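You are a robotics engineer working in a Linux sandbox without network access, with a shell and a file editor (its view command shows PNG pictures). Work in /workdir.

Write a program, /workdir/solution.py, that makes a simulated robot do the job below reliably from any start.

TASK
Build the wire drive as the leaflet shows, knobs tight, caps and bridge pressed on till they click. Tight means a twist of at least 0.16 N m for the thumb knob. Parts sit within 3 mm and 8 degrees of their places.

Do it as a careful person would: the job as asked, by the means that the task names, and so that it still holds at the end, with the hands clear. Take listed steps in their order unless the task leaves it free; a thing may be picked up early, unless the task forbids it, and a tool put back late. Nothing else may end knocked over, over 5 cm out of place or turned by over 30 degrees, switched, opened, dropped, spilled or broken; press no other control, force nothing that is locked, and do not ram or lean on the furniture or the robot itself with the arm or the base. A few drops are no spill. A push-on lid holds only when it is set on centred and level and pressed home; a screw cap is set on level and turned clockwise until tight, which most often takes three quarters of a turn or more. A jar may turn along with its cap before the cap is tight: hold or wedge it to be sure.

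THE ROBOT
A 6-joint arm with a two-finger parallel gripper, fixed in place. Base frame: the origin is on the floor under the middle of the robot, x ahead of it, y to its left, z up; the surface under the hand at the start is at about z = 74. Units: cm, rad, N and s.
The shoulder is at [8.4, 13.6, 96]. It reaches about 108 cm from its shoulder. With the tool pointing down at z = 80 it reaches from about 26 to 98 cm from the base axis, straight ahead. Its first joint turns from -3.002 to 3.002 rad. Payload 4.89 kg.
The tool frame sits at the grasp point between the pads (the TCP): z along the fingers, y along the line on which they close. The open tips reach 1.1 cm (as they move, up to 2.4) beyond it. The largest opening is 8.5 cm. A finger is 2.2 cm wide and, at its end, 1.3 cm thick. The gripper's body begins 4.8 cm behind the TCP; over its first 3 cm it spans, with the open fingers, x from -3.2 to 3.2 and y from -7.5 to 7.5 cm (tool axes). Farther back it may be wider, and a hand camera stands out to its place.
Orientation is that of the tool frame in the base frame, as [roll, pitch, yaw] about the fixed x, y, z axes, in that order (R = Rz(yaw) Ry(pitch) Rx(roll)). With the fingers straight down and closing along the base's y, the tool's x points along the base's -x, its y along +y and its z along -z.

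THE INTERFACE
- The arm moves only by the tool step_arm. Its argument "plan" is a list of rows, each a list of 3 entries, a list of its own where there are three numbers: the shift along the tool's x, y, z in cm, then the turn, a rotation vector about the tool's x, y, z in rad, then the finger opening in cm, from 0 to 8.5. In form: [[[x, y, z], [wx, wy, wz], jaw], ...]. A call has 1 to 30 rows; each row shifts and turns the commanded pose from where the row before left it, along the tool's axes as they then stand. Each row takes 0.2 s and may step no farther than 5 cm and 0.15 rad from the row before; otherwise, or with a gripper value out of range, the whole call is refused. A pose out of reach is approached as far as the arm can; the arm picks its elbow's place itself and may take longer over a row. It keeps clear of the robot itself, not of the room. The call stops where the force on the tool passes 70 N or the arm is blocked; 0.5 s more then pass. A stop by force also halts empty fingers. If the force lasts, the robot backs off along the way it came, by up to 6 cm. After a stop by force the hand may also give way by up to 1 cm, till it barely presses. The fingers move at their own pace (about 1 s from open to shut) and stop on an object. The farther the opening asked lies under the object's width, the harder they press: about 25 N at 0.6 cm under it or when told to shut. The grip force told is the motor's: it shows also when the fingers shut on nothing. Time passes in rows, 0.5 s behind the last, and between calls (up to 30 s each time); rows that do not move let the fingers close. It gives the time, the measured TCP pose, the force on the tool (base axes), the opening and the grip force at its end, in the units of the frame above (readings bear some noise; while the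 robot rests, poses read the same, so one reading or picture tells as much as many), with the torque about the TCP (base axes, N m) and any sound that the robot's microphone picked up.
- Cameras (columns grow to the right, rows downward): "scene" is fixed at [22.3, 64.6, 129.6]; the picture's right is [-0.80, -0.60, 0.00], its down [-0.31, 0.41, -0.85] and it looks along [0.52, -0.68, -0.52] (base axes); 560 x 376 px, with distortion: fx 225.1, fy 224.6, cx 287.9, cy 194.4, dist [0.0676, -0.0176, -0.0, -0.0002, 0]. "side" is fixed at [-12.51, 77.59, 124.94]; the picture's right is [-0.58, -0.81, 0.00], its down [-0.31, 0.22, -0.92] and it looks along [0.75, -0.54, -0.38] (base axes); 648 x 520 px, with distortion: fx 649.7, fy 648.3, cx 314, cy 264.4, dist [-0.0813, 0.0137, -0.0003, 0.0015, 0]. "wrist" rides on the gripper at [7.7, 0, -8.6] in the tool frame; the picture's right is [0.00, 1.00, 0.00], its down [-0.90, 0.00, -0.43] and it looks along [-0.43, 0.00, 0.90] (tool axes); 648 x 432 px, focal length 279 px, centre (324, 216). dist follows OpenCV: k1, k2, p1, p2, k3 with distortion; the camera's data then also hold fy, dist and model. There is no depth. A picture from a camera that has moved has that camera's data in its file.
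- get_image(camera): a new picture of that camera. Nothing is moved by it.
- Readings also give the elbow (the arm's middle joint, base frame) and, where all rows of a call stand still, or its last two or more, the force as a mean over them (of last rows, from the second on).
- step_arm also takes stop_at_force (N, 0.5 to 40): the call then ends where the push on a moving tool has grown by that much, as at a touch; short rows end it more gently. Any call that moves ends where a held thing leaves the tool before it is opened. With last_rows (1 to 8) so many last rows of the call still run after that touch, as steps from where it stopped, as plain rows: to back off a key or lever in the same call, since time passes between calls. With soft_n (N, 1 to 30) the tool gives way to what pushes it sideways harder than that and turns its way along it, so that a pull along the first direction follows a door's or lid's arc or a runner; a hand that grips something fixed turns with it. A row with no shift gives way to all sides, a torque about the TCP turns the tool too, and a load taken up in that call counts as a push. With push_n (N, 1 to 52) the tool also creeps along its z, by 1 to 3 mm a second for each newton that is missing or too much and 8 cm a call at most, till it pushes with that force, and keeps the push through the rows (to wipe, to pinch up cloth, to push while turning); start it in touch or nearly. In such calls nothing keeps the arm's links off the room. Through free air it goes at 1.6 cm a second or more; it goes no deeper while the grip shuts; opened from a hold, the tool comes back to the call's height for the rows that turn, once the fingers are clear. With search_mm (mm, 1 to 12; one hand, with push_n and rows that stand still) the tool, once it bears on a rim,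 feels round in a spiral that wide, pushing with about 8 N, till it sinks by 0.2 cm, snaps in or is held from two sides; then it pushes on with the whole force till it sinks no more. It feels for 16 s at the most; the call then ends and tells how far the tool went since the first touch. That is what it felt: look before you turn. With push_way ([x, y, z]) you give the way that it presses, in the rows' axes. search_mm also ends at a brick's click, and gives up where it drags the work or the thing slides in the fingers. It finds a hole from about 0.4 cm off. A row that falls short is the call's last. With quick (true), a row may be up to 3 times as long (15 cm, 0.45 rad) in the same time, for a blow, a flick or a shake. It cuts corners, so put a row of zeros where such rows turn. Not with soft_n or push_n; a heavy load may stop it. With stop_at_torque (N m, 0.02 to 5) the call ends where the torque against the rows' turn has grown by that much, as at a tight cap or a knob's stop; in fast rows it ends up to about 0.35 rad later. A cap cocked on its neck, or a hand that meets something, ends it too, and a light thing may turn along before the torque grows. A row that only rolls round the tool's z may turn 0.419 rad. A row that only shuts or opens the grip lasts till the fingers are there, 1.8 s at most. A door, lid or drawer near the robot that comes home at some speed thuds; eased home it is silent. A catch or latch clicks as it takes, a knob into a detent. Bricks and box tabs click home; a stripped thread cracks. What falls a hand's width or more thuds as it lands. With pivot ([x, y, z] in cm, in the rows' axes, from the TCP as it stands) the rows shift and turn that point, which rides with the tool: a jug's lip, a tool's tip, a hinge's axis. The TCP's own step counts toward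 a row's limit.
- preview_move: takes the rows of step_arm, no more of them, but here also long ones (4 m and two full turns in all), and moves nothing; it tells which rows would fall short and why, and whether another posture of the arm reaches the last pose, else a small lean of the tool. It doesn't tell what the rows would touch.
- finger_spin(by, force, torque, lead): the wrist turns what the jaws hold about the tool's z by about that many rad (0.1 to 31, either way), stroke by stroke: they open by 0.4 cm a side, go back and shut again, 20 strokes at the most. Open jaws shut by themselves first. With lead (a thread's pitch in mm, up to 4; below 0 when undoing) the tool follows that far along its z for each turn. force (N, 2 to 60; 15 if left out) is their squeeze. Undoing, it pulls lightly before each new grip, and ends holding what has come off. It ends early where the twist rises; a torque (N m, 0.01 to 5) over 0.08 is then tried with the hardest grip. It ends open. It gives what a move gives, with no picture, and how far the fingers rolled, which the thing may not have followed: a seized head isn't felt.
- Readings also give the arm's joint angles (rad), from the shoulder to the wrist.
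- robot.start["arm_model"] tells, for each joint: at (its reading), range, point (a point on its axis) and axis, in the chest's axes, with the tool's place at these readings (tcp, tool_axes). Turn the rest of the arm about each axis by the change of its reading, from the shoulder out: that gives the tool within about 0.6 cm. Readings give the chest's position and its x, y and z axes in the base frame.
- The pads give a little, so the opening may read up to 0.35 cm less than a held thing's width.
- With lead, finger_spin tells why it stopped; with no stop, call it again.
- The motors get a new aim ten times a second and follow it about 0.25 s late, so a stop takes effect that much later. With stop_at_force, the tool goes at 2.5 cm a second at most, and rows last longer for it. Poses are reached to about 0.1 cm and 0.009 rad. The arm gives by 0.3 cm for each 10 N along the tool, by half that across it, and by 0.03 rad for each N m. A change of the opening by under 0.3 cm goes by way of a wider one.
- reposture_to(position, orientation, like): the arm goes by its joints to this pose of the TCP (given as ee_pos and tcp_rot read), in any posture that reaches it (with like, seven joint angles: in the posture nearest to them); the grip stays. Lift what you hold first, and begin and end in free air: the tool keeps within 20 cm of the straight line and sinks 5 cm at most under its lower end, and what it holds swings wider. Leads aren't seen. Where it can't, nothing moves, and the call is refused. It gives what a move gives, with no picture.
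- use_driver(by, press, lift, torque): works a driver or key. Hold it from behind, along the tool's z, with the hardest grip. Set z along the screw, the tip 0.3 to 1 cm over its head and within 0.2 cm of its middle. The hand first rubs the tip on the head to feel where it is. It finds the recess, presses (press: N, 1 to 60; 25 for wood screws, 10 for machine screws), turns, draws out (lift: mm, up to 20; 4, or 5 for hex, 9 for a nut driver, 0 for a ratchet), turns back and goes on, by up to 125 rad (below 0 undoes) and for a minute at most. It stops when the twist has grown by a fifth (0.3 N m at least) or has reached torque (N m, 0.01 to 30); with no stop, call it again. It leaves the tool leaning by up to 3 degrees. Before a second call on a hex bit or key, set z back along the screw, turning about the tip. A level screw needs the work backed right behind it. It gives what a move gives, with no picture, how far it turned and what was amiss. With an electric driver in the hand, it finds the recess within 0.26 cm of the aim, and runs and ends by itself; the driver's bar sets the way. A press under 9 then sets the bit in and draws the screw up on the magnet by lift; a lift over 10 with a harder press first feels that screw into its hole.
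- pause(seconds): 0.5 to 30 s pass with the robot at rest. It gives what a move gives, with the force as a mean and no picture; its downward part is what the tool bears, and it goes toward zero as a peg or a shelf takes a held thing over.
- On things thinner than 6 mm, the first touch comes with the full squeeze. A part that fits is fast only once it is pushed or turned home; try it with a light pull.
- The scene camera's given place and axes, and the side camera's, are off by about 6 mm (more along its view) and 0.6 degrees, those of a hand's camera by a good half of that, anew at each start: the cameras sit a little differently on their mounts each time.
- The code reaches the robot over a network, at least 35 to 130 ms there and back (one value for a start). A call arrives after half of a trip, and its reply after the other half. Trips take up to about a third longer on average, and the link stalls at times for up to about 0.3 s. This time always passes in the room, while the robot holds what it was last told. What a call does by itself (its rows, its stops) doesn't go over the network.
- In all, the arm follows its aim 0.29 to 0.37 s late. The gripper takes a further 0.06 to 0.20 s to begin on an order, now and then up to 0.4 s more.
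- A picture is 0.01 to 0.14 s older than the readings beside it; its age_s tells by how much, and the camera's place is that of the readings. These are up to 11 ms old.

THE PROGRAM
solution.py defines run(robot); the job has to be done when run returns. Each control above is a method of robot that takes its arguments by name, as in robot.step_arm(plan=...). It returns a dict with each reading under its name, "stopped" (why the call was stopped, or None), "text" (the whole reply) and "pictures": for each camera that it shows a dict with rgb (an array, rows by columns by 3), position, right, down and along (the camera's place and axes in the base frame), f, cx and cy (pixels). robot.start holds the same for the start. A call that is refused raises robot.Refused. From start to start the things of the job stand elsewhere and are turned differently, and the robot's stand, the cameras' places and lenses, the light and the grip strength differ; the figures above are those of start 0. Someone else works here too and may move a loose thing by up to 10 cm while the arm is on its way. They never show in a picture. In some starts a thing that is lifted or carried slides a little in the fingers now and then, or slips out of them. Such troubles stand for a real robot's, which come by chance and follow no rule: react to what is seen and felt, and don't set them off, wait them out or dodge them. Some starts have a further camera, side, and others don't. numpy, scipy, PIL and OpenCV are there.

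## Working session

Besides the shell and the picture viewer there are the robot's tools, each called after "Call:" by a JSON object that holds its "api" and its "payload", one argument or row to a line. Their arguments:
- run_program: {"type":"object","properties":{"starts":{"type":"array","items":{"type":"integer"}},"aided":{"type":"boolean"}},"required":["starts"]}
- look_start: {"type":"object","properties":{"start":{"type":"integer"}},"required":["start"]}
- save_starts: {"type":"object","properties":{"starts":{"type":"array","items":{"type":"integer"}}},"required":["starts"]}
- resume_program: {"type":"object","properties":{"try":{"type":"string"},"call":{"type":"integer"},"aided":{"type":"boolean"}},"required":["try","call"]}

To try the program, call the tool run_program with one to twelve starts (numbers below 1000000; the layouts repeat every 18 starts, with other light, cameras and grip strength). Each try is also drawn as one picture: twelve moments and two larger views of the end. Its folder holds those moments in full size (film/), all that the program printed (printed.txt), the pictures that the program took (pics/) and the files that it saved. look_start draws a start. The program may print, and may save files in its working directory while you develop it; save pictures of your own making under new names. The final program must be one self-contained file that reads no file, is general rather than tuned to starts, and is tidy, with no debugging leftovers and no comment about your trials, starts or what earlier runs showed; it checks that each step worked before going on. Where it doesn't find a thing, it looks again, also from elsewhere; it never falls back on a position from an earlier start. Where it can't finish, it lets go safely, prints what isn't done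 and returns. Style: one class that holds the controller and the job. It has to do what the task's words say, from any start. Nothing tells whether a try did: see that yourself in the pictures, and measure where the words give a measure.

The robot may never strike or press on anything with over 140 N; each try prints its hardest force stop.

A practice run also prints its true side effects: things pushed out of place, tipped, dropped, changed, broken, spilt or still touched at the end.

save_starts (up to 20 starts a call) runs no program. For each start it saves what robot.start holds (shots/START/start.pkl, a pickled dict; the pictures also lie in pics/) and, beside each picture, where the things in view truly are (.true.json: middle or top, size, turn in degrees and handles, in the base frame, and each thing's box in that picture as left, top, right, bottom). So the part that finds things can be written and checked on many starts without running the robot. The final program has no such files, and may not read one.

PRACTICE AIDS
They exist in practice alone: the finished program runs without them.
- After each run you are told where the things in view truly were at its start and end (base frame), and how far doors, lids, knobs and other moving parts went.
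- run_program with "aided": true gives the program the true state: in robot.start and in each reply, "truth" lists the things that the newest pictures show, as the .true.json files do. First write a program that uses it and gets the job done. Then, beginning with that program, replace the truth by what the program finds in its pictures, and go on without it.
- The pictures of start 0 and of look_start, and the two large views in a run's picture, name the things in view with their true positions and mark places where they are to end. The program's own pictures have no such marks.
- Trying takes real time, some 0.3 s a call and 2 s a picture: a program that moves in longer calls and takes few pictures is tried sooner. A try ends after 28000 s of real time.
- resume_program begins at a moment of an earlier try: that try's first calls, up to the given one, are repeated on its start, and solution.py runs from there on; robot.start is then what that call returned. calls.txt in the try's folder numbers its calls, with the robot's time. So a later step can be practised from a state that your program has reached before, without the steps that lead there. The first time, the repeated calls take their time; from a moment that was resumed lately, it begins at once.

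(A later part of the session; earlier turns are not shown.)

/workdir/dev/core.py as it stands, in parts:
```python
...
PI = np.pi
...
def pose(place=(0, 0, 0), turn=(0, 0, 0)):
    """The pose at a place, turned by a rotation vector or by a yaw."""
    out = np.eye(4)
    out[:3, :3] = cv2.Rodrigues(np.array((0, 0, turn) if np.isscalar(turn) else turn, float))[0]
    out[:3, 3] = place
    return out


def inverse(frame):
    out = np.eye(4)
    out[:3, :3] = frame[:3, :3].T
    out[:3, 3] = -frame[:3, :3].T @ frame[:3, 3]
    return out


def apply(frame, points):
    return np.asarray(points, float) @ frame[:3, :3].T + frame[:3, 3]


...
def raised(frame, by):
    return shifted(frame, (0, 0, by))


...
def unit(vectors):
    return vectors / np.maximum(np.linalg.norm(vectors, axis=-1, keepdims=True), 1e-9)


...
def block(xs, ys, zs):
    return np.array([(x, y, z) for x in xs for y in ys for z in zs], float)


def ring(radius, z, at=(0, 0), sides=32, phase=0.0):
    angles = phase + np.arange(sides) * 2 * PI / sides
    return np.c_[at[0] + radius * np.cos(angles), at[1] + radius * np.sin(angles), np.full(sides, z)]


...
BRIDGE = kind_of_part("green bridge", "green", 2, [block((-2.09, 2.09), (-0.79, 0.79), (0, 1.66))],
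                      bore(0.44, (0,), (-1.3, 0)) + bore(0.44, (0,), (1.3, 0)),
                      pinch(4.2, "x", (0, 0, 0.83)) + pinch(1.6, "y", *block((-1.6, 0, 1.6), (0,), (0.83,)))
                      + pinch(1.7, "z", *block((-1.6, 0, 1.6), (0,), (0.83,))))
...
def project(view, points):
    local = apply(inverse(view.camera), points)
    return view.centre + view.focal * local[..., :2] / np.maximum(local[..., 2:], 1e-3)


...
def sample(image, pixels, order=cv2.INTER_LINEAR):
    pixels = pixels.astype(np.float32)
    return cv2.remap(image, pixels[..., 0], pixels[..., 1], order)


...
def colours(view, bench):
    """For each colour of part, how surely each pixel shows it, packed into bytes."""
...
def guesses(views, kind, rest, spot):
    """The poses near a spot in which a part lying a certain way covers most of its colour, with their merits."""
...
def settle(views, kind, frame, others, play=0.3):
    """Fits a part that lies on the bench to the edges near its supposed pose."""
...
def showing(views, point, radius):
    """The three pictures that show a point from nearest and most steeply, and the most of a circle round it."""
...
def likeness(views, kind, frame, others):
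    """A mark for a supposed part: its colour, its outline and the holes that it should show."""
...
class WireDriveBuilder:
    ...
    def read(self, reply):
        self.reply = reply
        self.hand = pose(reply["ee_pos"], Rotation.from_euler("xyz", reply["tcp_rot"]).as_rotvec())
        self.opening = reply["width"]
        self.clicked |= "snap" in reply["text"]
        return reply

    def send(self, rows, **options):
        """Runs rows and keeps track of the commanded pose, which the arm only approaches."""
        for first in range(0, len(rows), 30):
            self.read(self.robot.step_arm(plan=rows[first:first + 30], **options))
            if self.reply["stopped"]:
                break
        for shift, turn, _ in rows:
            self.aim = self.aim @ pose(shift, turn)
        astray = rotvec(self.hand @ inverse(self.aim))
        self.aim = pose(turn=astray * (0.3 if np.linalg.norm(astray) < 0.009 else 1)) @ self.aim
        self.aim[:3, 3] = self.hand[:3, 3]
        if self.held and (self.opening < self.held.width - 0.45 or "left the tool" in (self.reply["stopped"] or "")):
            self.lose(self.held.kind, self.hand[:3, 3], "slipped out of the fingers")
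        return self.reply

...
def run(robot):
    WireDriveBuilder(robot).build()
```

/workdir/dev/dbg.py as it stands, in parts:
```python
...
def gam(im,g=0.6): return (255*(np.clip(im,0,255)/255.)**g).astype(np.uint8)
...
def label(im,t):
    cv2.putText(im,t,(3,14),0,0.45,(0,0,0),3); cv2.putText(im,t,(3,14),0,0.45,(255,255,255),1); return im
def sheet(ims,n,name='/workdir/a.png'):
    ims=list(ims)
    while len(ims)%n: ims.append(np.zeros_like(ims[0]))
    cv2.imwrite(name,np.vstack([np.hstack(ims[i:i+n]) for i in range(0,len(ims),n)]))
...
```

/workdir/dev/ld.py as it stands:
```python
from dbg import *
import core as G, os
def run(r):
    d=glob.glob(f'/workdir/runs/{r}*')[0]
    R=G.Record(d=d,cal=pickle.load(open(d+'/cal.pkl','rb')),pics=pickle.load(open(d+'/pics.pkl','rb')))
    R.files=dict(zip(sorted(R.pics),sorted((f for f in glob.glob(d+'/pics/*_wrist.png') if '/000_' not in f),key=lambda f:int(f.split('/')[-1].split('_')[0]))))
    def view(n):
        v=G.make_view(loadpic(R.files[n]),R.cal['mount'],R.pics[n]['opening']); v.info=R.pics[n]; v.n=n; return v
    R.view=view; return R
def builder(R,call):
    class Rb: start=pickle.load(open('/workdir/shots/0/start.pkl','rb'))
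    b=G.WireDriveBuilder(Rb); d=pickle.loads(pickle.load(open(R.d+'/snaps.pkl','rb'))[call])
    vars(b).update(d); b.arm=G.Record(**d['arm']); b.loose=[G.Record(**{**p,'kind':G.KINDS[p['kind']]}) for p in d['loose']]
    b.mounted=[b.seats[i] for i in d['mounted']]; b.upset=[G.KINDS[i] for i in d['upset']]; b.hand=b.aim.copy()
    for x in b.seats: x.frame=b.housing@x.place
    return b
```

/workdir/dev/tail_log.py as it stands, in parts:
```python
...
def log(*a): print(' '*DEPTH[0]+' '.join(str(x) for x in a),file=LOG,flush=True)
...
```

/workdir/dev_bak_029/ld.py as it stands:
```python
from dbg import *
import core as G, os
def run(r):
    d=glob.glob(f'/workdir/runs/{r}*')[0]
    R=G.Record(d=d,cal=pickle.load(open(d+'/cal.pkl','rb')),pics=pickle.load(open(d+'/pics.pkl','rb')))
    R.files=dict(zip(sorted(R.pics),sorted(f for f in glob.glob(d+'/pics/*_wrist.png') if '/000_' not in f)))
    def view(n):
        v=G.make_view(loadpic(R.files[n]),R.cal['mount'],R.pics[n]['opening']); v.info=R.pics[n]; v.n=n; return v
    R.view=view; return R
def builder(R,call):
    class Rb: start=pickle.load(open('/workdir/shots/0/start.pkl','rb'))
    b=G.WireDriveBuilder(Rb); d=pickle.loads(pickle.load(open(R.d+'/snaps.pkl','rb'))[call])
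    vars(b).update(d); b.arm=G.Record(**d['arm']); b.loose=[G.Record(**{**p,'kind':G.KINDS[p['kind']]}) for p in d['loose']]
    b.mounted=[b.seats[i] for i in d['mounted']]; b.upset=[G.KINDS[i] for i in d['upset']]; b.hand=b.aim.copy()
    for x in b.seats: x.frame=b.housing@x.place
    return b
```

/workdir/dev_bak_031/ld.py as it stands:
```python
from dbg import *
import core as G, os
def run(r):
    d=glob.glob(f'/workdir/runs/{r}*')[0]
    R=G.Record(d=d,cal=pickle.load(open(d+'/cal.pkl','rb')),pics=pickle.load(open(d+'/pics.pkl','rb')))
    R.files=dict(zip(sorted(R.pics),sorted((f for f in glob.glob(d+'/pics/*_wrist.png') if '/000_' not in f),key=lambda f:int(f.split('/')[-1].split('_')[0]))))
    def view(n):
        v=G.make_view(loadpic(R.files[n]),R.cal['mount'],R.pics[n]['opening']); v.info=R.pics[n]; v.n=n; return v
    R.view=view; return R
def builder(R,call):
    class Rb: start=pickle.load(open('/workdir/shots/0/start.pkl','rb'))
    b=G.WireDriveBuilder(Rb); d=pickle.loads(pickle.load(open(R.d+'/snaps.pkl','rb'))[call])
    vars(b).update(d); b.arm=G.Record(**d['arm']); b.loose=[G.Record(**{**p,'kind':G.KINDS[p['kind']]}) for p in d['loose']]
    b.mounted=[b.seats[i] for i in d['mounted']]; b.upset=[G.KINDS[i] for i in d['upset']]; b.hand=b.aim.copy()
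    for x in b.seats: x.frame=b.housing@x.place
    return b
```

Call:
{"api": "run_program", "payload": {
  "starts": [154,155,156,157,158,159,160,161,162,163,164,165]
}}

```text
start 154: the program ran to its end; ended at 1429 s after 562 calls; force stops 0; side effects: none; picture: runs/035_start154/film.png
truly, at the start (base frame, cm): inlet guide middle [57.9, 59.4, 75.3], turned -3.0 degrees; middle guide middle [54.7, 4.5, 75.3], turned 74.0 degrees; outlet guide middle [62.3, -38.3, 75.3], turned -169.0 degrees; drive roll middle [70.4, 12.4, 74.6], turned 107.0 degrees; left red arm middle [88.5, 48.1, 75.7], turned 77.0 degrees; pressure roll middle [45.5, 11.9, 74.6], turned 141.0 degrees; tensioner middle [58.0, 45.2, 74.9], turned 45.0 degrees; drive roll middle [71.5, 24.2, 74.6], turned 105.0 degrees; right red arm middle [77.4, -14.9, 75.7], turned 160.0 degrees; pressure roll middle [58.0, -11.6, 74.6], turned 150.0 degrees; tensioner middle [49.0, -26.0, 74.9], turned -179.0 degrees; thumb knob middle [73.6, 32.0, 75.0], turned -141.0 degrees; yellow cap middle [55.6, 55.5, 74.6], turned -128.0 degrees; thumb knob middle [45.7, -15.1, 75.0], turned 43.0 degrees; yellow cap middle [64.2, -26.2, 74.6], turned -102.0 degrees; green bridge middle [69.0, 35.7, 74.8], turned 102.0 degrees
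truly, at the end (base frame, cm): inlet guide middle [61.7, 19.9, 78.3], turned -90.0 degrees; middle guide middle [61.7, 10.0, 78.3], turned 90.0 degrees; outlet guide middle [61.7, 0.1, 78.3], turned 90.0 degrees; drive roll middle [59.6, 5.5, 78.6], turned 29.0 degrees; left red arm middle [64.3, 15.0, 78.7], turned -90.0 degrees; pressure roll middle [63.8, 14.5, 78.6], turned 76.0 degrees; tensioner middle [64.3, 18.6, 79.6], turned -90.0 degrees; drive roll middle [59.6, 14.5, 78.6], turned 151.0 degrees; right red arm middle [64.2, 5.0, 78.7], turned -90.0 degrees; pressure roll middle [63.7, 5.5, 78.6], turned -151.0 degrees; tensioner middle [64.3, 1.4, 79.6], turned -90.0 degrees; thumb knob middle [59.7, 14.5, 80.2], turned 63.0 degrees; yellow cap middle [63.8, 14.5, 79.9], turned -168.0 degrees; thumb knob middle [59.6, 5.5, 80.2], turned -62.0 degrees; yellow cap middle [63.7, 5.5, 79.9], turned -142.0 degrees; green bridge middle [64.5, 10.0, 79.7], turned 90.0 degrees
the middle guide slipped out of the fingers
the pressure roll slipped out of the fingers
The wire drive is built.

start 155: the program ran to its end; ended at 1285 s after 497 calls; force stops 0; side effects: none; picture: runs/035_start155/film.png
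truly, at the start (base frame, cm): inlet guide middle [82.2, 35.0, 75.3], turned 88.0 degrees; middle guide middle [74.1, -6.9, 75.3], turned 113.0 degrees; outlet guide middle [76.2, -24.3, 75.3], turned 116.0 degrees; drive roll middle [65.8, 43.5, 74.6], turned -171.0 degrees; left red arm middle [45.5, 24.7, 75.7], turned 150.0 degrees; pressure roll middle [71.6, 44.5, 74.6], turned 88.0 degrees; tensioner middle [54.1, 37.6, 74.9], turned 120.0 degrees; drive roll middle [74.8, 21.0, 74.6], turned -27.0 degrees; right red arm middle [48.9, 2.3, 75.7], turned -51.0 degrees; pressure roll middle [85.3, -25.0, 74.6], turned 78.0 degrees; tensioner middle [60.4, -19.8, 74.9], turned 106.0 degrees; thumb knob middle [74.0, 71.0, 75.0], turned 89.0 degrees; yellow cap middle [70.6, 55.0, 74.6], turned 103.0 degrees; thumb knob middle [82.2, -2.1, 75.0], turned 25.0 degrees; yellow cap middle [80.8, 4.8, 74.6], turned 56.0 degrees; green bridge middle [53.9, 46.9, 74.8], turned 165.0 degrees
truly, at the end (base frame, cm): inlet guide middle [66.7, 24.9, 78.3], turned -90.0 degrees; middle guide middle [66.7, 15.0, 78.3], turned 90.0 degrees; outlet guide middle [66.7, 5.1, 78.3], turned 90.0 degrees; drive roll middle [64.6, 19.5, 78.6], turned 92.0 degrees; left red arm middle [69.2, 20.0, 78.7], turned -90.0 degrees; pressure roll middle [68.8, 19.5, 78.6], turned 61.0 degrees; tensioner middle [69.3, 6.4, 79.6], turned -90.0 degrees; drive roll middle [64.7, 10.5, 78.6], turned -88.0 degrees; right red arm middle [69.3, 10.0, 78.7], turned -90.0 degrees; pressure roll middle [68.8, 10.5, 78.6], turned 28.0 degrees; tensioner middle [69.3, 23.6, 79.6], turned -90.0 degrees; thumb knob middle [64.7, 10.5, 80.2], turned 43.0 degrees; yellow cap middle [68.8, 10.5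, 79.9], turned -7.0 degrees; thumb knob middle [64.7, 19.5, 80.2], turned -113.0 degrees; yellow cap middle [68.8, 19.5, 79.9], turned 66.0 degrees; green bridge middle [69.5, 15.0, 79.7], turned 90.0 degrees
The wire drive is built.

start 156: the program ran to its end; ended at 1318 s after 490 calls; force stops 0; side effects: none; picture: runs/035_start156/film.png
truly, at the start (base frame, cm): inlet guide middle [92.2, 27.9, 75.3], turned 78.0 degrees; middle guide middle [85.3, -29.8, 75.3], turned 107.0 degrees; outlet guide middle [74.8, -11.6, 75.3], turned -117.0 degrees; drive roll middle [68.0, 18.0, 74.6], turned 17.0 degrees; left red arm middle [61.3, 21.7, 75.7], turned -86.0 degrees; pressure roll middle [94.4, 57.1, 74.6], turned 5.0 degrees; tensioner middle [58.6, 53.7, 74.9], turned -136.0 degrees; drive roll middle [64.5, -15.2, 74.6], turned 81.0 degrees; right red arm middle [89.2, 3.2, 75.7], turned 117.0 degrees; pressure roll middle [65.9, -25.9, 74.6], turned 59.0 degrees; tensioner middle [75.7, -27.9, 74.9], turned -40.0 degrees; thumb knob middle [85.5, 26.8, 75.0], turned -179.0 degrees; yellow cap middle [94.1, 43.6, 74.6], turned 108.0 degrees; thumb knob middle [87.6, -17.8, 75.0], turned -180.0 degrees; yellow cap middle [86.3, -8.6, 74.6], turned -12.0 degrees; green bridge middle [84.3, 42.7, 74.8], turned -73.0 degrees
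truly, at the end (base frame, cm): inlet guide middle [76.7, 24.9, 78.3], turned -90.0 degrees; middle guide middle [76.7, 15.0, 78.3], turned 90.0 degrees; outlet guide middle [76.7, 5.1, 78.3], turned 90.0 degrees; drive roll middle [74.6, 19.5, 78.6], turned 90.0 degrees; left red arm middle [79.2, 20.0, 78.7], turned -90.0 degrees; pressure roll middle [78.7, 10.5, 78.6], turned -27.0 degrees; tensioner middle [79.3, 23.6, 79.6], turned -90.0 degrees; drive roll middle [74.6, 10.5, 78.6], turned 89.0 degrees; right red arm middle [79.2, 10.0, 78.7], turned -90.0 degrees; pressure roll middle [78.7, 19.5, 78.6], turned 95.0 degrees; tensioner middle [79.3, 6.4, 79.6], turned -91.0 degrees; thumb knob middle [74.7, 19.5, 80.2], turned 145.0 degrees; yellow cap middle [78.7, 10.5, 79.9], turned 158.0 degrees; thumb knob middle [74.7, 10.5, 80.2], turned 56.0 degrees; yellow cap middle [78.7, 19.5, 79.9], turned 8.0 degrees; green bridge middle [79.5, 15.0, 79.7], turned -90.0 degrees
The wire drive is built.

start 157: the program ran to its end; ended at 1306 s after 483 calls; force stops 0; side effects: none; picture: runs/035_start157/film.png
truly, at the start (base frame, cm): inlet guide middle [45.3, 28.0, 75.3], turned 65.0 degrees; middle guide middle [57.0, 5.1, 75.3], turned 51.0 degrees; outlet guide middle [45.4, 1.4, 75.3], turned 118.0 degrees; drive roll middle [72.3, 34.8, 74.6], turned -111.0 degrees; left red arm middle [63.2, 50.3, 75.7], turned -39.0 degrees; pressure roll middle [67.2, 60.3, 74.6], turned -143.0 degrees; tensioner middle [66.8, 73.4, 74.9], turned 98.0 degrees; drive roll middle [66.0, -20.8, 74.6], turned 74.0 degrees; right red arm middle [90.8, 6.1, 75.7], turned 16.0 degrees; pressure roll middle [78.5, -15.4, 74.6], turned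 -25.0 degrees; tensioner middle [45.6, -15.5, 74.9], turned 160.0 degrees; thumb knob middle [77.6, 60.3, 75.0], turned -11.0 degrees; yellow cap middle [55.0, 40.0, 74.6], turned 97.0 degrees; thumb knob middle [51.0, 11.3, 75.0], turned 89.0 degrees; yellow cap middle [60.9, -2.0, 74.6], turned -131.0 degrees; green bridge middle [48.4, 55.2, 74.8], turned 54.0 degrees
truly, at the end (base frame, cm): inlet guide middle [61.7, 34.9, 78.3], turned -90.0 degrees; middle guide middle [61.7, 25.0, 78.3], turned 90.0 degrees; outlet guide middle [61.7, 15.1, 78.3], turned 90.0 degrees; drive roll middle [59.6, 29.5, 78.6], turned -151.0 degrees; left red arm middle [64.3, 30.0, 78.7], turned -91.0 degrees; pressure roll middle [63.8, 29.5, 78.6], turned -173.0 degrees; tensioner middle [64.3, 16.3, 79.6], turned -91.0 degrees; drive roll middle [59.7, 20.5, 78.6], turned 92.0 degrees; right red arm middle [64.2, 20.0, 78.7], turned -89.0 degrees; pressure roll middle [63.8, 20.4, 78.6], turned -86.0 degrees; tensioner middle [64.3, 33.6, 79.6], turned -90.0 degrees; thumb knob middle [59.7, 20.5, 80.2], turned -16.0 degrees; yellow cap middle [63.8, 29.5, 79.9], turned 67.0 degrees; thumb knob middle [59.7, 29.5, 80.2], turned -49.0 degrees; yellow cap middle [63.8, 20.5, 79.9], turned 169.0 degrees; green bridge middle [64.5, 25.0, 79.7], turned -90.0 degrees
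the left red arm was not between the fingers
The wire drive is built.

start 158: the program ran to its end; ended at 1317 s after 493 calls; force stops 0; side effects: none; picture: runs/035_start158/film.png
truly, at the start (base frame, cm): inlet guide middle [59.5, 42.2, 75.3], turned 99.0 degrees; middle guide middle [76.1, -16.8, 75.3], turned 29.0 degrees; outlet guide middle [54.5, -34.5, 75.3], turned 23.0 degrees; drive roll middle [48.7, 51.2, 74.6], turned -139.0 degrees; left red arm middle [73.0, 25.0, 75.7], turned -171.0 degrees; pressure roll middle [53.1, 20.3, 74.6], turned -45.0 degrees; tensioner middle [66.4, 57.6, 74.9], turned -10.0 degrees; drive roll middle [46.2, -15.7, 74.6], turned -167.0 degrees; right red arm middle [55.3, -21.3, 75.7], turned 114.0 degrees; pressure roll middle [73.2, -30.7, 74.6], turned -110.0 degrees; tensioner middle [52.6, 5.1, 74.9], turned -12.0 degrees; thumb knob middle [42.9, 28.9, 75.0], turned -36.0 degrees; yellow cap middle [67.6, 33.3, 74.6], turned -37.0 degrees; thumb knob middle [62.8, -13.9, 75.0], turned 1.0 degrees; yellow cap middle [74.8, 6.2, 74.6], turned 141.0 degrees; green bridge middle [87.7, 45.7, 74.8], turned 64.0 degrees
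truly, at the end (base frame, cm): inlet guide middle [61.7, 24.9, 78.3], turned -90.0 degrees; middle guide middle [61.7, 15.0, 78.3], turned 90.0 degrees; outlet guide middle [61.7, 5.1, 78.3], turned 90.0 degrees; drive roll middle [59.7, 10.5, 78.6], turned 149.0 degrees; left red arm middle [64.2, 20.0, 78.7], turned -90.0 degrees; pressure roll middle [63.8, 19.5, 78.6], turned -107.0 degrees; tensioner middle [64.3, 6.4, 79.6], turned -90.0 degrees; drive roll middle [59.7, 19.5, 78.6], turned -90.0 degrees; right red arm middle [64.3, 10.0, 78.7], turned -90.0 degrees; pressure roll middle [63.8, 10.5, 78.6], turned -163.0 degrees; tensioner middle [64.3, 23.6, 79.6], turned -90.0 degrees; thumb knob middle [59.7, 19.5, 80.2], turned 162.0 degrees; yellow cap middle [63.8, 19.5, 79.9], turned -7.0 degrees; thumb knob middle [59.7, 10.5, 80.2], turned -115.0 degrees; yellow cap middle [63.8, 10.5, 79.9], turned 71.0 degrees; green bridge middle [64.5, 15.0, 79.7], turned -90.0 degrees
the inlet guide slipped out of the fingers
The wire drive is built.

start 159: the program ran to its end; ended at 1958 s after 753 calls; force stops 0; side effects: none; picture: runs/035_start159/film.png
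truly, at the start (base frame, cm): inlet guide middle [84.7, 30.2, 75.3], turned -70.0 degrees; middle guide middle [78.4, 3.8, 75.3], turned -42.0 degrees; outlet guide middle [78.7, -13.9, 75.3], turned 11.0 degrees; drive roll middle [70.5, 58.1, 74.6], turned -79.0 degrees; left red arm middle [88.3, 41.7, 75.7], turned 107.0 degrees; pressure roll middle [79.7, 40.7, 74.6], turned -175.0 degrees; tensioner middle [59.7, 40.0, 74.9], turned 154.0 degrees; drive roll middle [86.4, -2.0, 74.6], turned -108.0 degrees; right red arm middle [51.9, 9.6, 75.7], turned -129.0 degrees; pressure roll middle [63.4, 15.9, 74.6], turned 110.0 degrees; tensioner middle [67.1, -19.0, 74.9], turned -89.0 degrees; thumb knob middle [62.8, 65.7, 75.0], turned 142.0 degrees; yellow cap middle [67.4, 73.0, 74.6], turned -16.0 degrees; thumb knob middle [51.4, -4.9, 75.0], turned 22.0 degrees; yellow cap middle [78.9, 10.4, 74.6], turned 99.0 degrees; green bridge middle [81.0, 65.0, 74.8], turned 100.0 degrees
truly, at the end (base frame, cm): inlet guide middle [71.7, 34.9, 78.3], turned -90.0 degrees; middle guide middle [71.7, 25.0, 78.3], turned -90.0 degrees; outlet guide middle [71.7, 15.1, 78.3], turned 90.0 degrees; drive roll middle [69.6, 29.5, 78.6], turned -30.0 degrees; left red arm middle [74.2, 30.0, 78.7], turned -89.0 degrees; pressure roll middle [73.7, 29.5, 78.6], turned -92.0 degrees; tensioner middle [74.3, 33.5, 79.6], turned -90.0 degrees; drive roll middle [69.7, 20.5, 78.6], turned -30.0 degrees; right red arm middle [74.2, 20.0, 78.7], turned -90.0 degrees; pressure roll middle [73.8, 20.5, 78.6], turned 150.0 degrees; tensioner middle [74.3, 16.3, 79.6], turned -90.0 degrees; thumb knob middle [69.7, 29.5, 80.2], turned -45.0 degrees; yellow cap middle [73.8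, 20.5, 79.9], turned 4.0 degrees; thumb knob middle [69.7, 20.5, 80.2], turned -94.0 degrees; yellow cap middle [73.7, 29.5, 79.9], turned 69.0 degrees; green bridge middle [74.5, 25.0, 79.7], turned 90.0 degrees
the drive roll slipped out of the fingers
the right red arm slipped out of the fingers
the green bridge slipped out of the fingers
the green bridge did not go onto its seat
the green bridge did not go onto its seat
The wire drive is built.

start 160: the program ran to its end; ended at 1346 s after 507 calls; force stops 0; side effects: none; picture: runs/035_start160/film.png
truly, at the start (base frame, cm): inlet guide middle [54.6, 69.3, 75.3], turned 68.0 degrees; middle guide middle [67.1, 1.2, 75.3], turned -94.0 degrees; outlet guide middle [36.8, 1.9, 75.3], turned 44.0 degrees; drive roll middle [65.0, 43.1, 74.6], turned 99.0 degrees; left red arm middle [68.3, 51.6, 75.7], turned 2.0 degrees; pressure roll middle [47.4, 30.6, 74.6], turned -175.0 degrees; tensioner middle [60.7, 58.2, 74.9], turned 105.0 degrees; drive roll middle [66.8, -11.6, 74.6], turned 137.0 degrees; right red arm middle [52.2, -25.0, 75.7], turned 102.0 degrees; pressure roll middle [57.6, -6.2, 74.6], turned -27.0 degrees; tensioner middle [75.0, -21.7, 74.9], turned -180.0 degrees; thumb knob middle [70.0, 64.3, 75.0], turned 117.0 degrees; yellow cap middle [56.3, 50.7, 74.6], turned 154.0 degrees; thumb knob middle [54.3, -16.8, 75.0], turned 88.0 degrees; yellow cap middle [55.9, 1.3, 74.6], turned 74.0 degrees; green bridge middle [78.8, 56.7, 74.8], turned 142.0 degrees
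truly, at the end (base frame, cm): inlet guide middle [56.7, 34.9, 78.3], turned -90.0 degrees; middle guide middle [56.7, 25.0, 78.3], turned -90.0 degrees; outlet guide middle [56.7, 15.1, 78.3], turned 90.0 degrees; drive roll middle [54.6, 29.5, 78.6], turned 93.0 degrees; left red arm middle [59.1, 30.0, 78.7], turned -89.0 degrees; pressure roll middle [58.7, 29.5, 78.6], turned 172.0 degrees; tensioner middle [59.3, 33.6, 79.6], turned -90.0 degrees; drive roll middle [54.7, 20.5, 78.6], turned 149.0 degrees; right red arm middle [59.3, 20.0, 78.7], turned -90.0 degrees; pressure roll middle [58.8, 20.5, 78.6], turned -89.0 degrees; tensioner middle [59.3, 16.3, 79.6], turned -91.0 degrees; thumb knob middle [54.7, 29.5, 80.2], turned -58.0 degrees; yellow cap middle [58.7, 29.5, 79.9], turned 124.0 degrees; thumb knob middle [54.7, 20.5, 80.2], turned -15.0 degrees; yellow cap middle [58.8, 20.5, 79.9], turned 14.0 degrees; green bridge middle [59.5, 25.0, 79.7], turned 90.0 degrees
the right red arm slipped out of the fingers
the green bridge slipped out of the fingers
The wire drive is built.

start 161: the program ran to its end; ended at 1231 s after 456 calls; force stops 0; side effects: none; picture: runs/035_start161/film.png
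truly, at the start (base frame, cm): inlet guide middle [56.4, 19.5, 75.3], turned -36.0 degrees; middle guide middle [85.8, 19.3, 75.3], turned -7.0 degrees; outlet guide middle [64.3, -6.7, 75.3], turned 147.0 degrees; drive roll middle [82.5, 27.5, 74.6], turned -101.0 degrees; left red arm middle [86.6, 42.9, 75.7], turned 26.0 degrees; pressure roll middle [75.6, 32.5, 74.6], turned -72.0 degrees; tensioner middle [78.9, 61.4, 74.9], turned -66.0 degrees; drive roll middle [62.0, -34.7, 74.6], turned -48.0 degrees; right red arm middle [80.2, -9.4, 75.7], turned -94.0 degrees; pressure roll middle [93.0, -17.6, 74.6], turned -177.0 degrees; tensioner middle [78.4, -24.2, 74.9], turned -120.0 degrees; thumb knob middle [74.4, 48.3, 75.0], turned -143.0 degrees; yellow cap middle [74.6, 71.9, 74.6], turned 175.0 degrees; thumb knob middle [79.3, 5.7, 75.0], turned 125.0 degrees; yellow cap middle [77.2, -36.6, 74.6], turned -86.0 degrees; green bridge middle [59.8, 44.6, 74.8], turned 101.0 degrees
truly, at the end (base frame, cm): inlet guide middle [71.7, 24.9, 78.3], turned -90.0 degrees; middle guide middle [71.7, 15.0, 78.3], turned -90.0 degrees; outlet guide middle [71.7, 5.1, 78.3], turned 90.0 degrees; drive roll middle [69.7, 19.5, 78.6], turned -150.0 degrees; left red arm middle [74.2, 20.0, 78.7], turned -90.0 degrees; pressure roll middle [73.8, 19.5, 78.6], turned -19.0 degrees; tensioner middle [74.3, 23.6, 79.6], turned -90.0 degrees; drive roll middle [69.7, 10.5, 78.6], turned -30.0 degrees; right red arm middle [74.3, 10.0, 78.7], turned -90.0 degrees; pressure roll middle [73.8, 10.5, 78.6], turned 115.0 degrees; tensioner middle [74.3, 6.4, 79.6], turned -90.0 degrees; thumb knob middle [69.7, 10.5, 80.2], turned 53.0 degrees; yellow cap middle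 [73.8, 10.5, 79.9], turned 175.0 degrees; thumb knob middle [69.7, 19.5, 80.2], turned 111.0 degrees; yellow cap middle [73.8, 19.5, 79.9], turned -46.0 degrees; green bridge middle [74.5, 15.0, 79.7], turned 90.0 degrees
The wire drive is built.

start 162: the program ran to its end; ended at 1218 s after 483 calls; force stops 0; side effects: none; picture: runs/035_start162/film.png
truly, at the start (base frame, cm): inlet guide middle [74.4, 53.7, 75.3], turned -41.0 degrees; middle guide middle [63.3, 2.7, 75.3], turned -35.0 degrees; outlet guide middle [74.5, 19.0, 75.3], turned 164.0 degrees; drive roll middle [44.7, 41.6, 74.6], turned -28.0 degrees; left red arm middle [73.4, 30.6, 75.7], turned 8.0 degrees; pressure roll middle [63.2, 52.4, 74.6], turned -133.0 degrees; tensioner middle [58.0, 45.1, 74.9], turned 90.0 degrees; drive roll middle [47.5, -12.1, 74.6], turned 169.0 degrees; right red arm middle [49.1, 25.4, 75.7], turned 57.0 degrees; pressure roll middle [76.8, -6.3, 74.6], turned 83.0 degrees; tensioner middle [70.7, -20.9, 74.9], turned 161.0 degrees; thumb knob middle [85.1, 47.3, 75.0], turned -97.0 degrees; yellow cap middle [60.6, 37.6, 74.6], turned -60.0 degrees; thumb knob middle [56.3, -7.5, 75.0], turned 23.0 degrees; yellow cap middle [58.6, -2.8, 74.6], turned -95.0 degrees; green bridge middle [78.2, 43.1, 74.8], turned -159.0 degrees
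truly, at the end (base frame, cm): inlet guide middle [61.7, 29.9, 78.3], turned -90.0 degrees; middle guide middle [61.7, 20.0, 78.3], turned -90.0 degrees; outlet guide middle [61.7, 10.1, 78.3], turned 90.0 degrees; drive roll middle [59.6, 24.5, 78.6], turned -89.0 degrees; left red arm middle [64.3, 25.0, 78.7], turned -90.0 degrees; pressure roll middle [63.8, 24.6, 78.6], turned -160.0 degrees; tensioner middle [64.3, 28.6, 79.6], turned -90.0 degrees; drive roll middle [59.7, 15.5, 78.6], turned -150.0 degrees; right red arm middle [64.3, 15.0, 78.7], turned -90.0 degrees; pressure roll middle [63.8, 15.5, 78.6], turned 20.0 degrees; tensioner middle [64.3, 11.4, 79.6], turned -90.0 degrees; thumb knob middle [59.6, 15.5, 80.2], turned -31.0 degrees; yellow cap middle [63.8, 24.5, 79.9], turned -20.0 degrees; thumb knob middle [59.6, 24.5, 80.2], turned -95.0 degrees; yellow cap middle [63.8, 15.5, 79.9], turned -155.0 degrees; green bridge middle [64.5, 20.0, 79.7], turned 90.0 degrees
The wire drive is built.

start 163: the program ran to its end; ended at 1239 s after 465 calls; force stops 0; side effects: none; picture: runs/035_start163/film.png
truly, at the start (base frame, cm): inlet guide middle [78.0, 18.2, 75.3], turned -89.0 degrees; middle guide middle [72.9, -12.5, 75.3], turned 163.0 degrees; outlet guide middle [51.7, -25.6, 75.3], turned -123.0 degrees; drive roll middle [62.1, 48.4, 74.6], turned 12.0 degrees; left red arm middle [73.9, 34.7, 75.7], turned 95.0 degrees; pressure roll middle [64.4, 31.3, 74.6], turned 110.0 degrees; tensioner middle [52.7, 33.7, 74.9], turned -68.0 degrees; drive roll middle [52.3, -6.5, 74.6], turned -56.0 degrees; right red arm middle [83.0, -20.4, 75.7], turned -87.0 degrees; pressure roll middle [63.3, -43.8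, 74.6], turned -47.0 degrees; tensioner middle [58.2, -37.7, 74.9], turned -96.0 degrees; thumb knob middle [67.8, 55.7, 75.0], turned 135.0 degrees; thumb knob middle [49.9, 10.0, 75.0], turned -100.0 degrees; yellow cap middle [75.1, -17.3, 74.6], turned 119.0 degrees; green bridge middle [79.6, 40.2, 74.8], turned -113.0 degrees
truly, at the end (base frame, cm): inlet guide middle [66.7, 19.9, 78.3], turned -90.0 degrees; middle guide middle [66.7, 10.0, 78.3], turned -90.0 degrees; outlet guide middle [66.7, 0.1, 78.3], turned 90.0 degrees; drive roll middle [64.6, 14.5, 78.6], turned -30.0 degrees; left red arm middle [69.2, 15.0, 78.7], turned -90.0 degrees; pressure roll middle [68.8, 14.5, 78.6], turned 97.0 degrees; tensioner middle [69.3, 18.6, 79.6], turned -90.0 degrees; drive roll middle [64.7, 5.5, 78.6], turned -32.0 degrees; right red arm middle [69.3, 5.0, 78.7], turned -90.0 degrees; pressure roll middle [68.8, 5.5, 78.6], turned -76.0 degrees; tensioner middle [69.3, 1.4, 79.6], turned -89.0 degrees; thumb knob middle [64.7, 5.5, 80.2], turned -38.0 degrees; yellow cap middle [68.8, 5.5, 79.9], turned 164.0 degrees; thumb knob middle [64.6, 14.5, 80.2], turned 128.0 degrees; yellow cap middle [68.8, 14.5, 79.9], turned 150.0 degrees; green bridge middle [69.5, 10.0, 79.7], turned 90.0 degrees
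The wire drive is built.

start 164: the program ran to its end; ended at 1491 s after 560 calls; force stops 0; side effects: none; picture: runs/035_start164/film.png
truly, at the start (base frame, cm): inlet guide middle [49.9, 43.8, 75.3], turned 174.0 degrees; middle guide middle [72.0, -18.3, 75.3], turned 119.0 degrees; outlet guide middle [83.5, 19.9, 75.3], turned -104.0 degrees; drive roll middle [76.1, 64.9, 74.6], turned -108.0 degrees; left red arm middle [69.0, 43.9, 75.7], turned 140.0 degrees; pressure roll middle [76.4, 33.0, 74.6], turned -30.0 degrees; tensioner middle [92.0, 46.6, 74.9], turned -74.0 degrees; drive roll middle [59.4, 4.9, 74.6], turned -20.0 degrees; right red arm middle [78.0, -0.6, 75.7], turned -100.0 degrees; pressure roll middle [58.9, -5.4, 74.6], turned 11.0 degrees; tensioner middle [55.0, -15.8, 74.9], turned -43.0 degrees; thumb knob middle [83.5, 57.1, 75.0], turned 14.0 degrees; yellow cap middle [76.9, 47.4, 74.6], turned 158.0 degrees; thumb knob middle [77.4, 7.9, 75.0], turned 68.0 degrees; yellow cap middle [63.2, -31.5, 74.6], turned -116.0 degrees; green bridge middle [47.9, 52.8, 74.8], turned 95.0 degrees
truly, at the end (base frame, cm): inlet guide middle [66.7, 29.9, 78.3], turned -90.0 degrees; middle guide middle [66.7, 20.0, 78.3], turned 90.0 degrees; outlet guide middle [66.7, 10.1, 78.3], turned 90.0 degrees; drive roll middle [64.7, 15.5, 78.6], turned -90.0 degrees; left red arm middle [69.2, 25.0, 78.7], turned -90.0 degrees; pressure roll middle [68.8, 24.5, 78.6], turned -45.0 degrees; tensioner middle [69.3, 11.4, 79.6], turned -90.0 degrees; drive roll middle [64.6, 24.5, 78.6], turned 29.0 degrees; right red arm middle [69.2, 15.0, 78.7], turned -90.0 degrees; pressure roll middle [68.7, 15.5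, 78.6], turned -51.0 degrees; tensioner middle [69.3, 28.6, 79.6], turned -90.0 degrees; thumb knob middle [64.7, 15.5, 80.2], turned 19.0 degrees; yellow cap middle [68.8, 24.5, 79.9], turned 138.0 degrees; thumb knob middle [64.7, 24.5, 80.2], turned -68.0 degrees; yellow cap middle [68.7, 15.5, 79.9], turned -157.0 degrees; green bridge middle [69.5, 20.0, 79.7], turned 90.0 degrees
The wire drive is built.

start 165: the program ran to its end; ended at 1507 s after 584 calls; force stops 0; side effects: none; picture: runs/035_start165/film.png
truly, at the start (base frame, cm): inlet guide middle [86.7, 52.0, 75.3], turned -95.0 degrees; middle guide middle [87.1, -38.1, 75.3], turned 143.0 degrees; outlet guide middle [70.3, -50.7, 75.3], turned -79.0 degrees; drive roll middle [67.2, 31.5, 74.6], turned 146.0 degrees; left red arm middle [80.4, 46.2, 75.7], turned 86.0 degrees; pressure roll middle [58.5, 20.2, 74.6], turned -178.0 degrees; tensioner middle [62.3, 49.2, 74.9], turned -107.0 degrees; drive roll middle [81.0, 12.8, 74.6], turned -121.0 degrees; right red arm middle [94.8, -31.2, 75.7], turned 12.0 degrees; pressure roll middle [75.9, -28.2, 74.6], turned 56.0 degrees; tensioner middle [67.6, -35.0, 74.9], turned 153.0 degrees; thumb knob middle [86.8, 4.7, 75.0], turned -136.0 degrees; yellow cap middle [89.4, 15.6, 74.6], turned 156.0 degrees; thumb knob middle [66.9, -13.5, 75.0], turned -55.0 degrees; yellow cap middle [83.0, -8.8, 74.6], turned 22.0 degrees; green bridge middle [98.3, 37.0, 74.8], turned -177.0 degrees
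truly, at the end (base frame, cm): inlet guide middle [71.7, 14.9, 78.3], turned -90.0 degrees; middle guide middle [71.7, 5.0, 78.3], turned 90.0 degrees; outlet guide middle [71.7, -4.9, 78.3], turned 90.0 degrees; drive roll middle [69.7, 0.5, 78.6], turned 93.0 degrees; left red arm middle [74.3, 10.0, 78.7], turned -90.0 degrees; pressure roll middle [73.8, 9.5, 78.6], turned 168.0 degrees; tensioner middle [74.3, 13.6, 79.6], turned -90.0 degrees; drive roll middle [69.7, 9.5, 78.6], turned 150.0 degrees; right red arm middle [74.2, 0.0, 78.7], turned -91.0 degrees; pressure roll middle [73.8, 0.5, 78.6], turned 14.0 degrees; tensioner middle [74.3, -3.6, 79.6], turned -90.0 degrees; thumb knob middle [69.7, 0.5, 80.2], turned -118.0 degrees; yellow cap middle [73.8, 9.5, 79.9], turned 165.0 degrees; thumb knob middle [69.6, 9.5, 80.2], turned -3.0 degrees; yellow cap middle [73.7, 0.5, 79.9], turned -38.0 degrees; green bridge middle [74.5, 5.0, 79.7], turned 90.0 degrees
the thumb knob slipped out of the fingers
The wire drive is built.
```

```bash
cd /workdir; awk '/^#.*green bridge/{f=1} /^#.*pressure/{f=0} f' runs/035_start159/log.txt | sed -E 's/stopped in row [0-9]+: //; s/array\(.*//; s/step_arm //' | cut -c1-175 | head -70
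```

```text
# 362 [<green bridge 0.0>] t 1069.9 cpu 124
  grasp t 1084.3 <green bridge [81.  64.9 74.7] up1.0 m1.74> {mark=2.82 width=4.20 opening=5.60} lean 0.48 ('pinch', 
  set_down up [0. 0. 1.]
   . 371 {} [-34.89   0.     4.11] F [0.4, 0.2, -0.2] w 3.26 the held thing left the tool; the commanded pose is now the measured one 
   !! 371 set_down the green bridge slipped out of the fingers [73.58 59.68 85.47] t 1086.7 the held thing left the tool; the commanded pose is now the measured one
recover 371 [<green bridge 0.0>]
# 372 [<green bridge 0.0>] t 1088.2 cpu 126
  search 372 [green bridge]
   study [pic375] + [<green bridge [69.  62.7 74.7] up0.0 m1.92>] - []
   examine 379 [<green bridge [69.  62.7 74.7] up0.0 m1.92>]
    study [pic382] + [<green bridge [69.  62.7 74.7] up0.0 m1.91>] - []
   examined [('<green bridge [69.  62.7 74.7] up0.0 m1.91>', 
  grasp t 1147.5 <green bridge [69.  62.7 74.7] up0.0 m1.91> {mark=3.98 width=4.20 opening=5.60} lean 0.01 ('pinch', 
  set_down up [ 0. -1.  0.]
   . 397 {'stop_at_force': 3} [-35.48  -9.18  -3.98] F [-0.2, -0.2, -0.3] w 4.19 touch 
  examine 399 [<green bridge [66.  60.  74.7] up0.0 m2.00>]
   study [pic401] + [<green bridge [66.1 59.9 74.7] up1.0 m1.78>] - []
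  examined [('<green bridge [66.1 59.9 74.7] up1.0 m1.78>', 
  grasp t 1188.8 <green bridge [66.  60.  74.7] up1.0 m1.78> {opening=5.60 mark=2.35 width=4.20} lean 0.0  w 4.19 40.1 
  hold 416 True [0.81 0.87] [0. 0. 0.] [-0. -0. -0.] 
   . 422 {'stop_at_force': 8} [-0.06  0.01  1.21] F [0.3, 0.2, 0.9] w 4.19 touch 
   . 423 {'push_n': 8, 'search_mm': 3} [0.24 0.05 1.2 ] F [1.4, 0.0, 8.5] w 4.19  ['the tool went since the first touch: [0.03, -0.32, 0.0]']
    . 426 {'stop_at_force': 9} [ 0.26 -0.01  1.21] F [1.1, -0.1, 0.5] w 4.19 touch 
   ease_down None [ 0.26 -0.01  1.21] [1.1, -0.1, 0.5] yaw 0
  lower False [ 0.26 -0.01  1.21] [1.1, -0.1, 0.5] yaw 0
  hold 428 True [0.81 0.85] [0. 0. 0.] [-0.  0. -0.] 
   . 434 {'stop_at_force': 8} [-0.   -0.04  1.2 ] F [-0.4, 0.3, -0.2] w 4.19 touch 
   . 435 {'push_n': 8, 'search_mm': 3} [ 0.05 -0.31  1.21] F [1.4, -2.6, 7.8] w 4.19  ['the tool went since the first touch: [-0.26, -0.04, 0.0]']
    . 438 {'stop_at_force': 9} [-0.04 -0.32  1.2 ] F [0.0, 0.2, 0.7] w 4.19 touch 
   ease_down None [-0.04 -0.32  1.2 ] [0.0, 0.2, 0.7] yaw 0
  lower False [-0.04 -0.32  1.2 ] [0.0, 0.2, 0.7] yaw 0
  hold 440 True [0.84 0.88] [ 0. -0.  0.] [ 0.  0. -0.] 
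   . 446 {'stop_at_force': 8} [-0.05 -0.09  1.2 ] F [1.3, 0.5, 1.7] w 4.19 touch 
   . 447 {'push_n': 8, 'search_mm': 3} [-0.06 -0.37  1.19] F [-1.0, -3.0, 7.3] w 4.19  ['the tool went since the first touch: [-0.29, 0.01, 0.0]']
    . 450 {'stop_at_force': 9} [-0.12 -0.49  1.2 ] F [0.5, 0.1, 1.3] w 4.19 touch 
   ease_down None [-0.12 -0.49  1.2 ] [0.5, 0.1, 1.3] yaw -1
  lower False [-0.12 -0.49  1.2 ] [0.5, 0.1, 1.3] yaw -1
  !! 451 insert the green bridge did not go onto its seat [73.92 25.03 83.51] t 1280.5 None
recover 451 [<green bridge 0.0>]
 set_down up [0. 0. 1.]
  . 454 {'stop_at_force': 3} [-5.16 11.46 -4.81] F [0.7, 0.1, 0.7] w 4.19 touch 
# 464 [<green bridge 0.0>] t 1306.5 cpu 141
  examine 464 [<green bridge [86.  30.  74.7] up1.0 m2.00>]
   study [pic467] + [<green bridge [85.9 30.1 74.7] up1.0 m1.80>] - []
  examined [('<green bridge [85.9 30.1 74.7] up1.0 m1.80>', 
  grasp t 1348.7 <green bridge [85.9 30.1 74.7] up1.0 m1.80> {opening=5.60 mark=2.40 width=4.20} lean 0.01  w 4.21 37.2 
  hold 483 True [0.8  0.79] [0. 0. 0.] [-0.  0.  0.] 
   . 485 {'stop_at_force': 8} [-0.    0.09  1.19] F [0.0, -0.3, 1.7] w 4.21 touch 
   . 486 {'push_n': 8, 'search_mm': 3} [0.3  0.14 1.16] F [2.6, 0.9, 6.7] w 4.21  ['the tool went since the first touch: [0.04, -0.31, 0.01]']
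    . 489 {'stop_at_force': 9} [0.31 0.11 1.17] F [0.8, -0.9, 0.3] w 4.21 touch 
   ease_down None [0.31 0.11 1.17] [0.8, -0.9, 0.3] yaw 2
  lower False [0.31 0.11 1.17] [0.8, -0.9, 0.3] yaw 2
  hold 491 True [0.84 0.84] [ 0. -0.  0.] [0. 0. 0.] 
   . 494 {'stop_at_force': 8} [ 0.02 -0.08  1.18] F [0.1, 0.8, 1.6] w 4.21 touch 
   . 495 {'push_n': 8, 'search_mm': 3} [ 0.31 -0.02  1.18] F [2.9, 1.0, 8.6] w 4.21  ['the tool went since the first touch: [0.04, -0.29, 0.0]']
    . 498 {'stop_at_force': 9} [ 0.32 -0.06  1.19] F [-0.1, -0.2, 2.1] w 4.21 touch 
   ease_down None [ 0.32 -0.06  1.19] [-0.1, -0.2, 2.1] yaw -1
  lower False [ 0.32 -0.06  1.19] [-0.1, -0.2, 2.1] yaw -1
  hold 500 True [0.79 0.79] [0. 0. 0.] [ 0. -0.  0.] 
   . 502 {'stop_at_force': 8} [-0.03  0.01  1.2 ] F [0.4, -0.1, 0.1] w 4.21 touch 
   . 503 {'push_n': 8, 'search_mm': 3} [0.31 0.04 1.18] F [2.0, 1.9, 7.6] w 4.21  ['the tool went since the first touch: [0.04, -0.32, 0.0]']
    . 506 {'stop_at_force': 9} [0.32 0.03 1.18] F [0.2, -0.7, 0.3] w 4.21 touch 
   ease_down None [0.32 0.03 1.18] [0.2, -0.7, 0.3] yaw 4
  lower False [0.32 0.03 1.18] [0.2, -0.7, 0.3] yaw 4
  !! 507 insert the green bridge did not go onto its seat [74.35 24.63 83.44] t 1428.4 None
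recover 507 [<green bridge 0.0>]
 set_down up [0. 0. 1.]
  . 510 {'stop_at_force': 3} [-5.09 11.45 -4.8 ] F [0.7, 0.4, -0.1] w 4.21 touch 
# 520 [<green bridge 0.0>] t 1454.5 cpu 151
  examine 520 [<green bridge [86.  30.  74.7] up1.0 m2.00>]
```

```bash
cd /workdir; awk '/^# 520/{f=1} /^#.*pressure/{f=0} f' runs/035_start159/log.txt | sed -E 's/stopped in row [0-9]+: //; s/step_arm //' | cut -c1-150 | head -20; cd dev; cat > w1.py <<'E'
from ld import *
from core import *
from ld import run
R=run('035_start159'); ims=[]
for lo,spot in ((399,(66.1,59.9,74.7)),(464,(85.9,30.1,74.7)),(520,(85.9,30.1,74.7))):
    ns=[n for n in sorted(R.pics) if lo<n<=lo+9][:4]
    for n in ns+[ns[-1]]*(4-len(ns)):
        v=R.view(n); x,y=project(v,np.array(spot)).astype(int)
        ims.append(label(cv2.resize(gam(v.image,0.7)[max(0,y-40):y+40,max(0,x-50):x+50,::-1].copy(),(250,200),interpolation=cv2.INTER_CUBIC),str(n)))
sheet(ims,4)
E
python w1.py
```

```text
# 520 [<green bridge 0.0>] t 1454.5 cpu 151
  examine 520 [<green bridge [86.  30.  74.7] up1.0 m2.00>]
   study [pic523] + [<green bridge [86.  30.  74.7] up0.0 m1.83>] - []
  examined [('<green bridge [86.  30.  74.7] up0.0 m1.83>', array([0., 1., 0.]), '')]
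  grasp t 1498.8 <green bridge [86.  30.  74.7] up0.0 m1.83> {mark=3.99 width=4.20 opening=5.60} lean 0.0 ('pinch', array([ 1.,  0., -0.]), array([ 0.
  set_down up [0. 1. 0.]
   . 538 {'stop_at_force': 3} [-5.58 10.98 -4.03] F [-0.2, 0.1, 0.5] w 4.18 touch 
  examine 540 [<green bridge [86.  30.  74.7] up0.0 m2.00>]
   study [pic542] + [<green bridge [86.1 29.9 74.7] up0.0 m1.84>] - []
  examined [('<green bridge [86.1 29.9 74.7] up0.0 m1.84>', array([ 0., -1.,  0.]), '')]
  grasp t 1553.4 <green bridge [86.1 29.9 74.7] up0.0 m1.84> {mark=9.30 width=4.20 opening=5.60} lean 0.32 ('pinch', array([1., 0., 0.]), array([0. , 
  set_down up [0. 0. 1.]
  examine 561 [<green bridge [88.  14.  74.7] up1.0 m2.00>]
   study [pic563] + [<green bridge [88.  13.4 74.7] up1.0 m1.74>] - []
  examined [('<green bridge [88.  13.4 74.7] up1.0 m1.74>', array([0., 0., 1.]), '')]
  grasp t 1606.9 <green bridge [88.  13.3 74.7] up1.0 m1.74> {opening=5.60 mark=2.33 width=4.20} lean 0.0  w 4.22 39.5 
  hold 579 True [0.89 0.9 ] [ 0. -0.  0.] [ 0. -0.  0.] 
   . 581 {'stop_at_force': 8} [-0.04 -0.02  0.04] F [0.2, 0.4, 0.0] w 4.22 touch ['heard: snap']
  lower True [-0.04 -0.02  0.04] [0.2, 0.4, 0.0] yaw -1
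```

View /workdir/a.png

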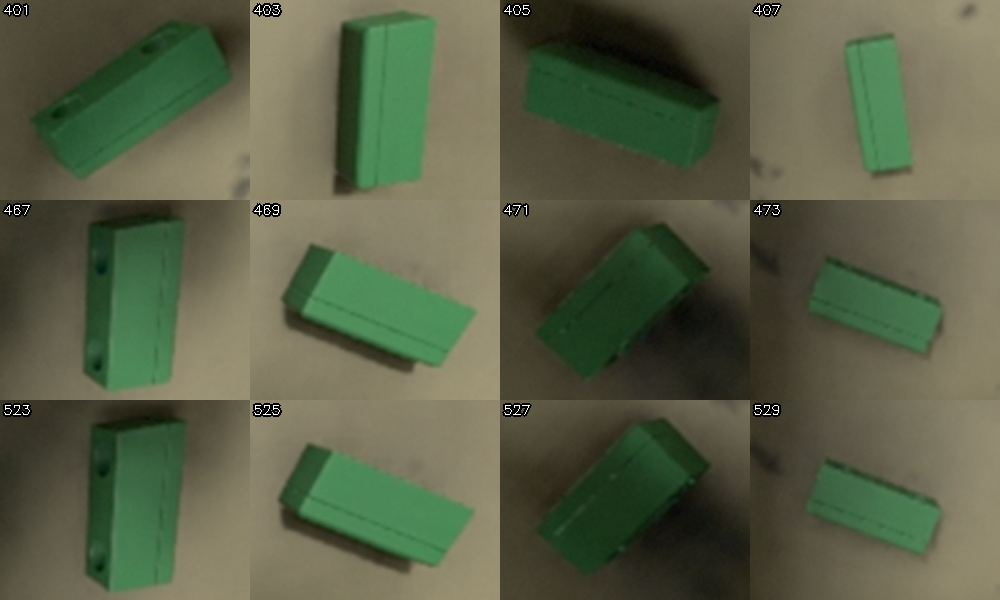

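```bash
cd /workdir/dev; grep -h 'examined.*green bridge' ../runs/*/log.txt | wc -l; cat > w1.py <<'E'
from ld import *
from core import *
from ld import run
import re
cases=[]
for d in sorted(glob.glob('/workdir/runs/0*_start*')):
    if not os.path.exists(d+'/pics.pkl') or not os.path.exists(d+'/cal.pkl') or 'start141' in d and '032' in d: continue
    L=open(d+'/log.txt').read().split('\n'); call=None
    for l in L:
        m=re.match(r'\s*examine (\d+) \[<green',l)
        if m: call=int(m[1])
        m=re.match(r"\s*examined \[\('<green bridge \[([^\]]+)\] up(\S+)",l)
        if m and call: cases.append((d.split('/')[-1],call,np.array(m[1].split(),float),m[2],l[l.find('tilt'):][:7])); call=None
def pits(views,frame):
    out=[]
    for v in views:
        facing=-unit(apply(inverse(frame),v.camera[:3,3]))[2]
        if facing>0.2:
            def level(pts):
                px=project(v,apply(frame,pts))[None]; return sample(v.image,px)[...,1].mean()
            holes=max(level(ring(0.22,0,(x,0),12)) for x in (-1.3,1.3)); face=level(block(np.linspace(-.6,.6,5),(-.3,0,.3),(0,)))
            out.append((round(facing,2),round(float(1-holes/face),2)))
    return out
for r,call,spot,up,tilt in cases:
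    R=run(r); V=[R.view(n) for n in sorted(R.pics) if call<n<=call+9][:4]
    for v in V: v.colours,v.open=colours(v,R.cal['tone']),v.free.copy()
    spot[2]=R.cal['housing'][2,3]-3; S=showing(V,spot+(0,0,.8),4)
    f0=settle(V,BRIDGE,guesses(V,BRIDGE,BRIDGE.rests[0],spot)[0][2],[])
    print(r,call,up,tilt,[v.n-call for v in S])
    row=[]
    for k in range(4):
        f=f0@pose(BRIDGE.middle,(k*PI/2,0,0))@pose(-BRIDGE.middle); f=settle(V,BRIDGE,raised(f,spot[2]-apply(f,BRIDGE.corners)[:,2].min()),[])
        row.append(f'{likeness(S,BRIDGE,f,[]):.2f}/{likeness(V,BRIDGE,f,[]):.2f} {[x[1] for x in pits(V,f)]}')
    print('    ',' | '.join(row))
E
python w1.py
```

```text
17Traceback (most recent call last):
  File "/workdir/dev/w1.py", line 25, in <module>
    R=run(r); V=[R.view(n) for n in sorted(R.pics) if call<n<=call+9][:4]
                 ~~~~~~^^^
  File "/workdir/dev/ld.py", line 8, in view
    v=G.make_view(loadpic(R.files[n]),R.cal['mount'],R.pics[n]['opening']); v.info=R.pics[n]; v.n=n; return v
                          ~~~~~~~^^^
KeyError: 407
```

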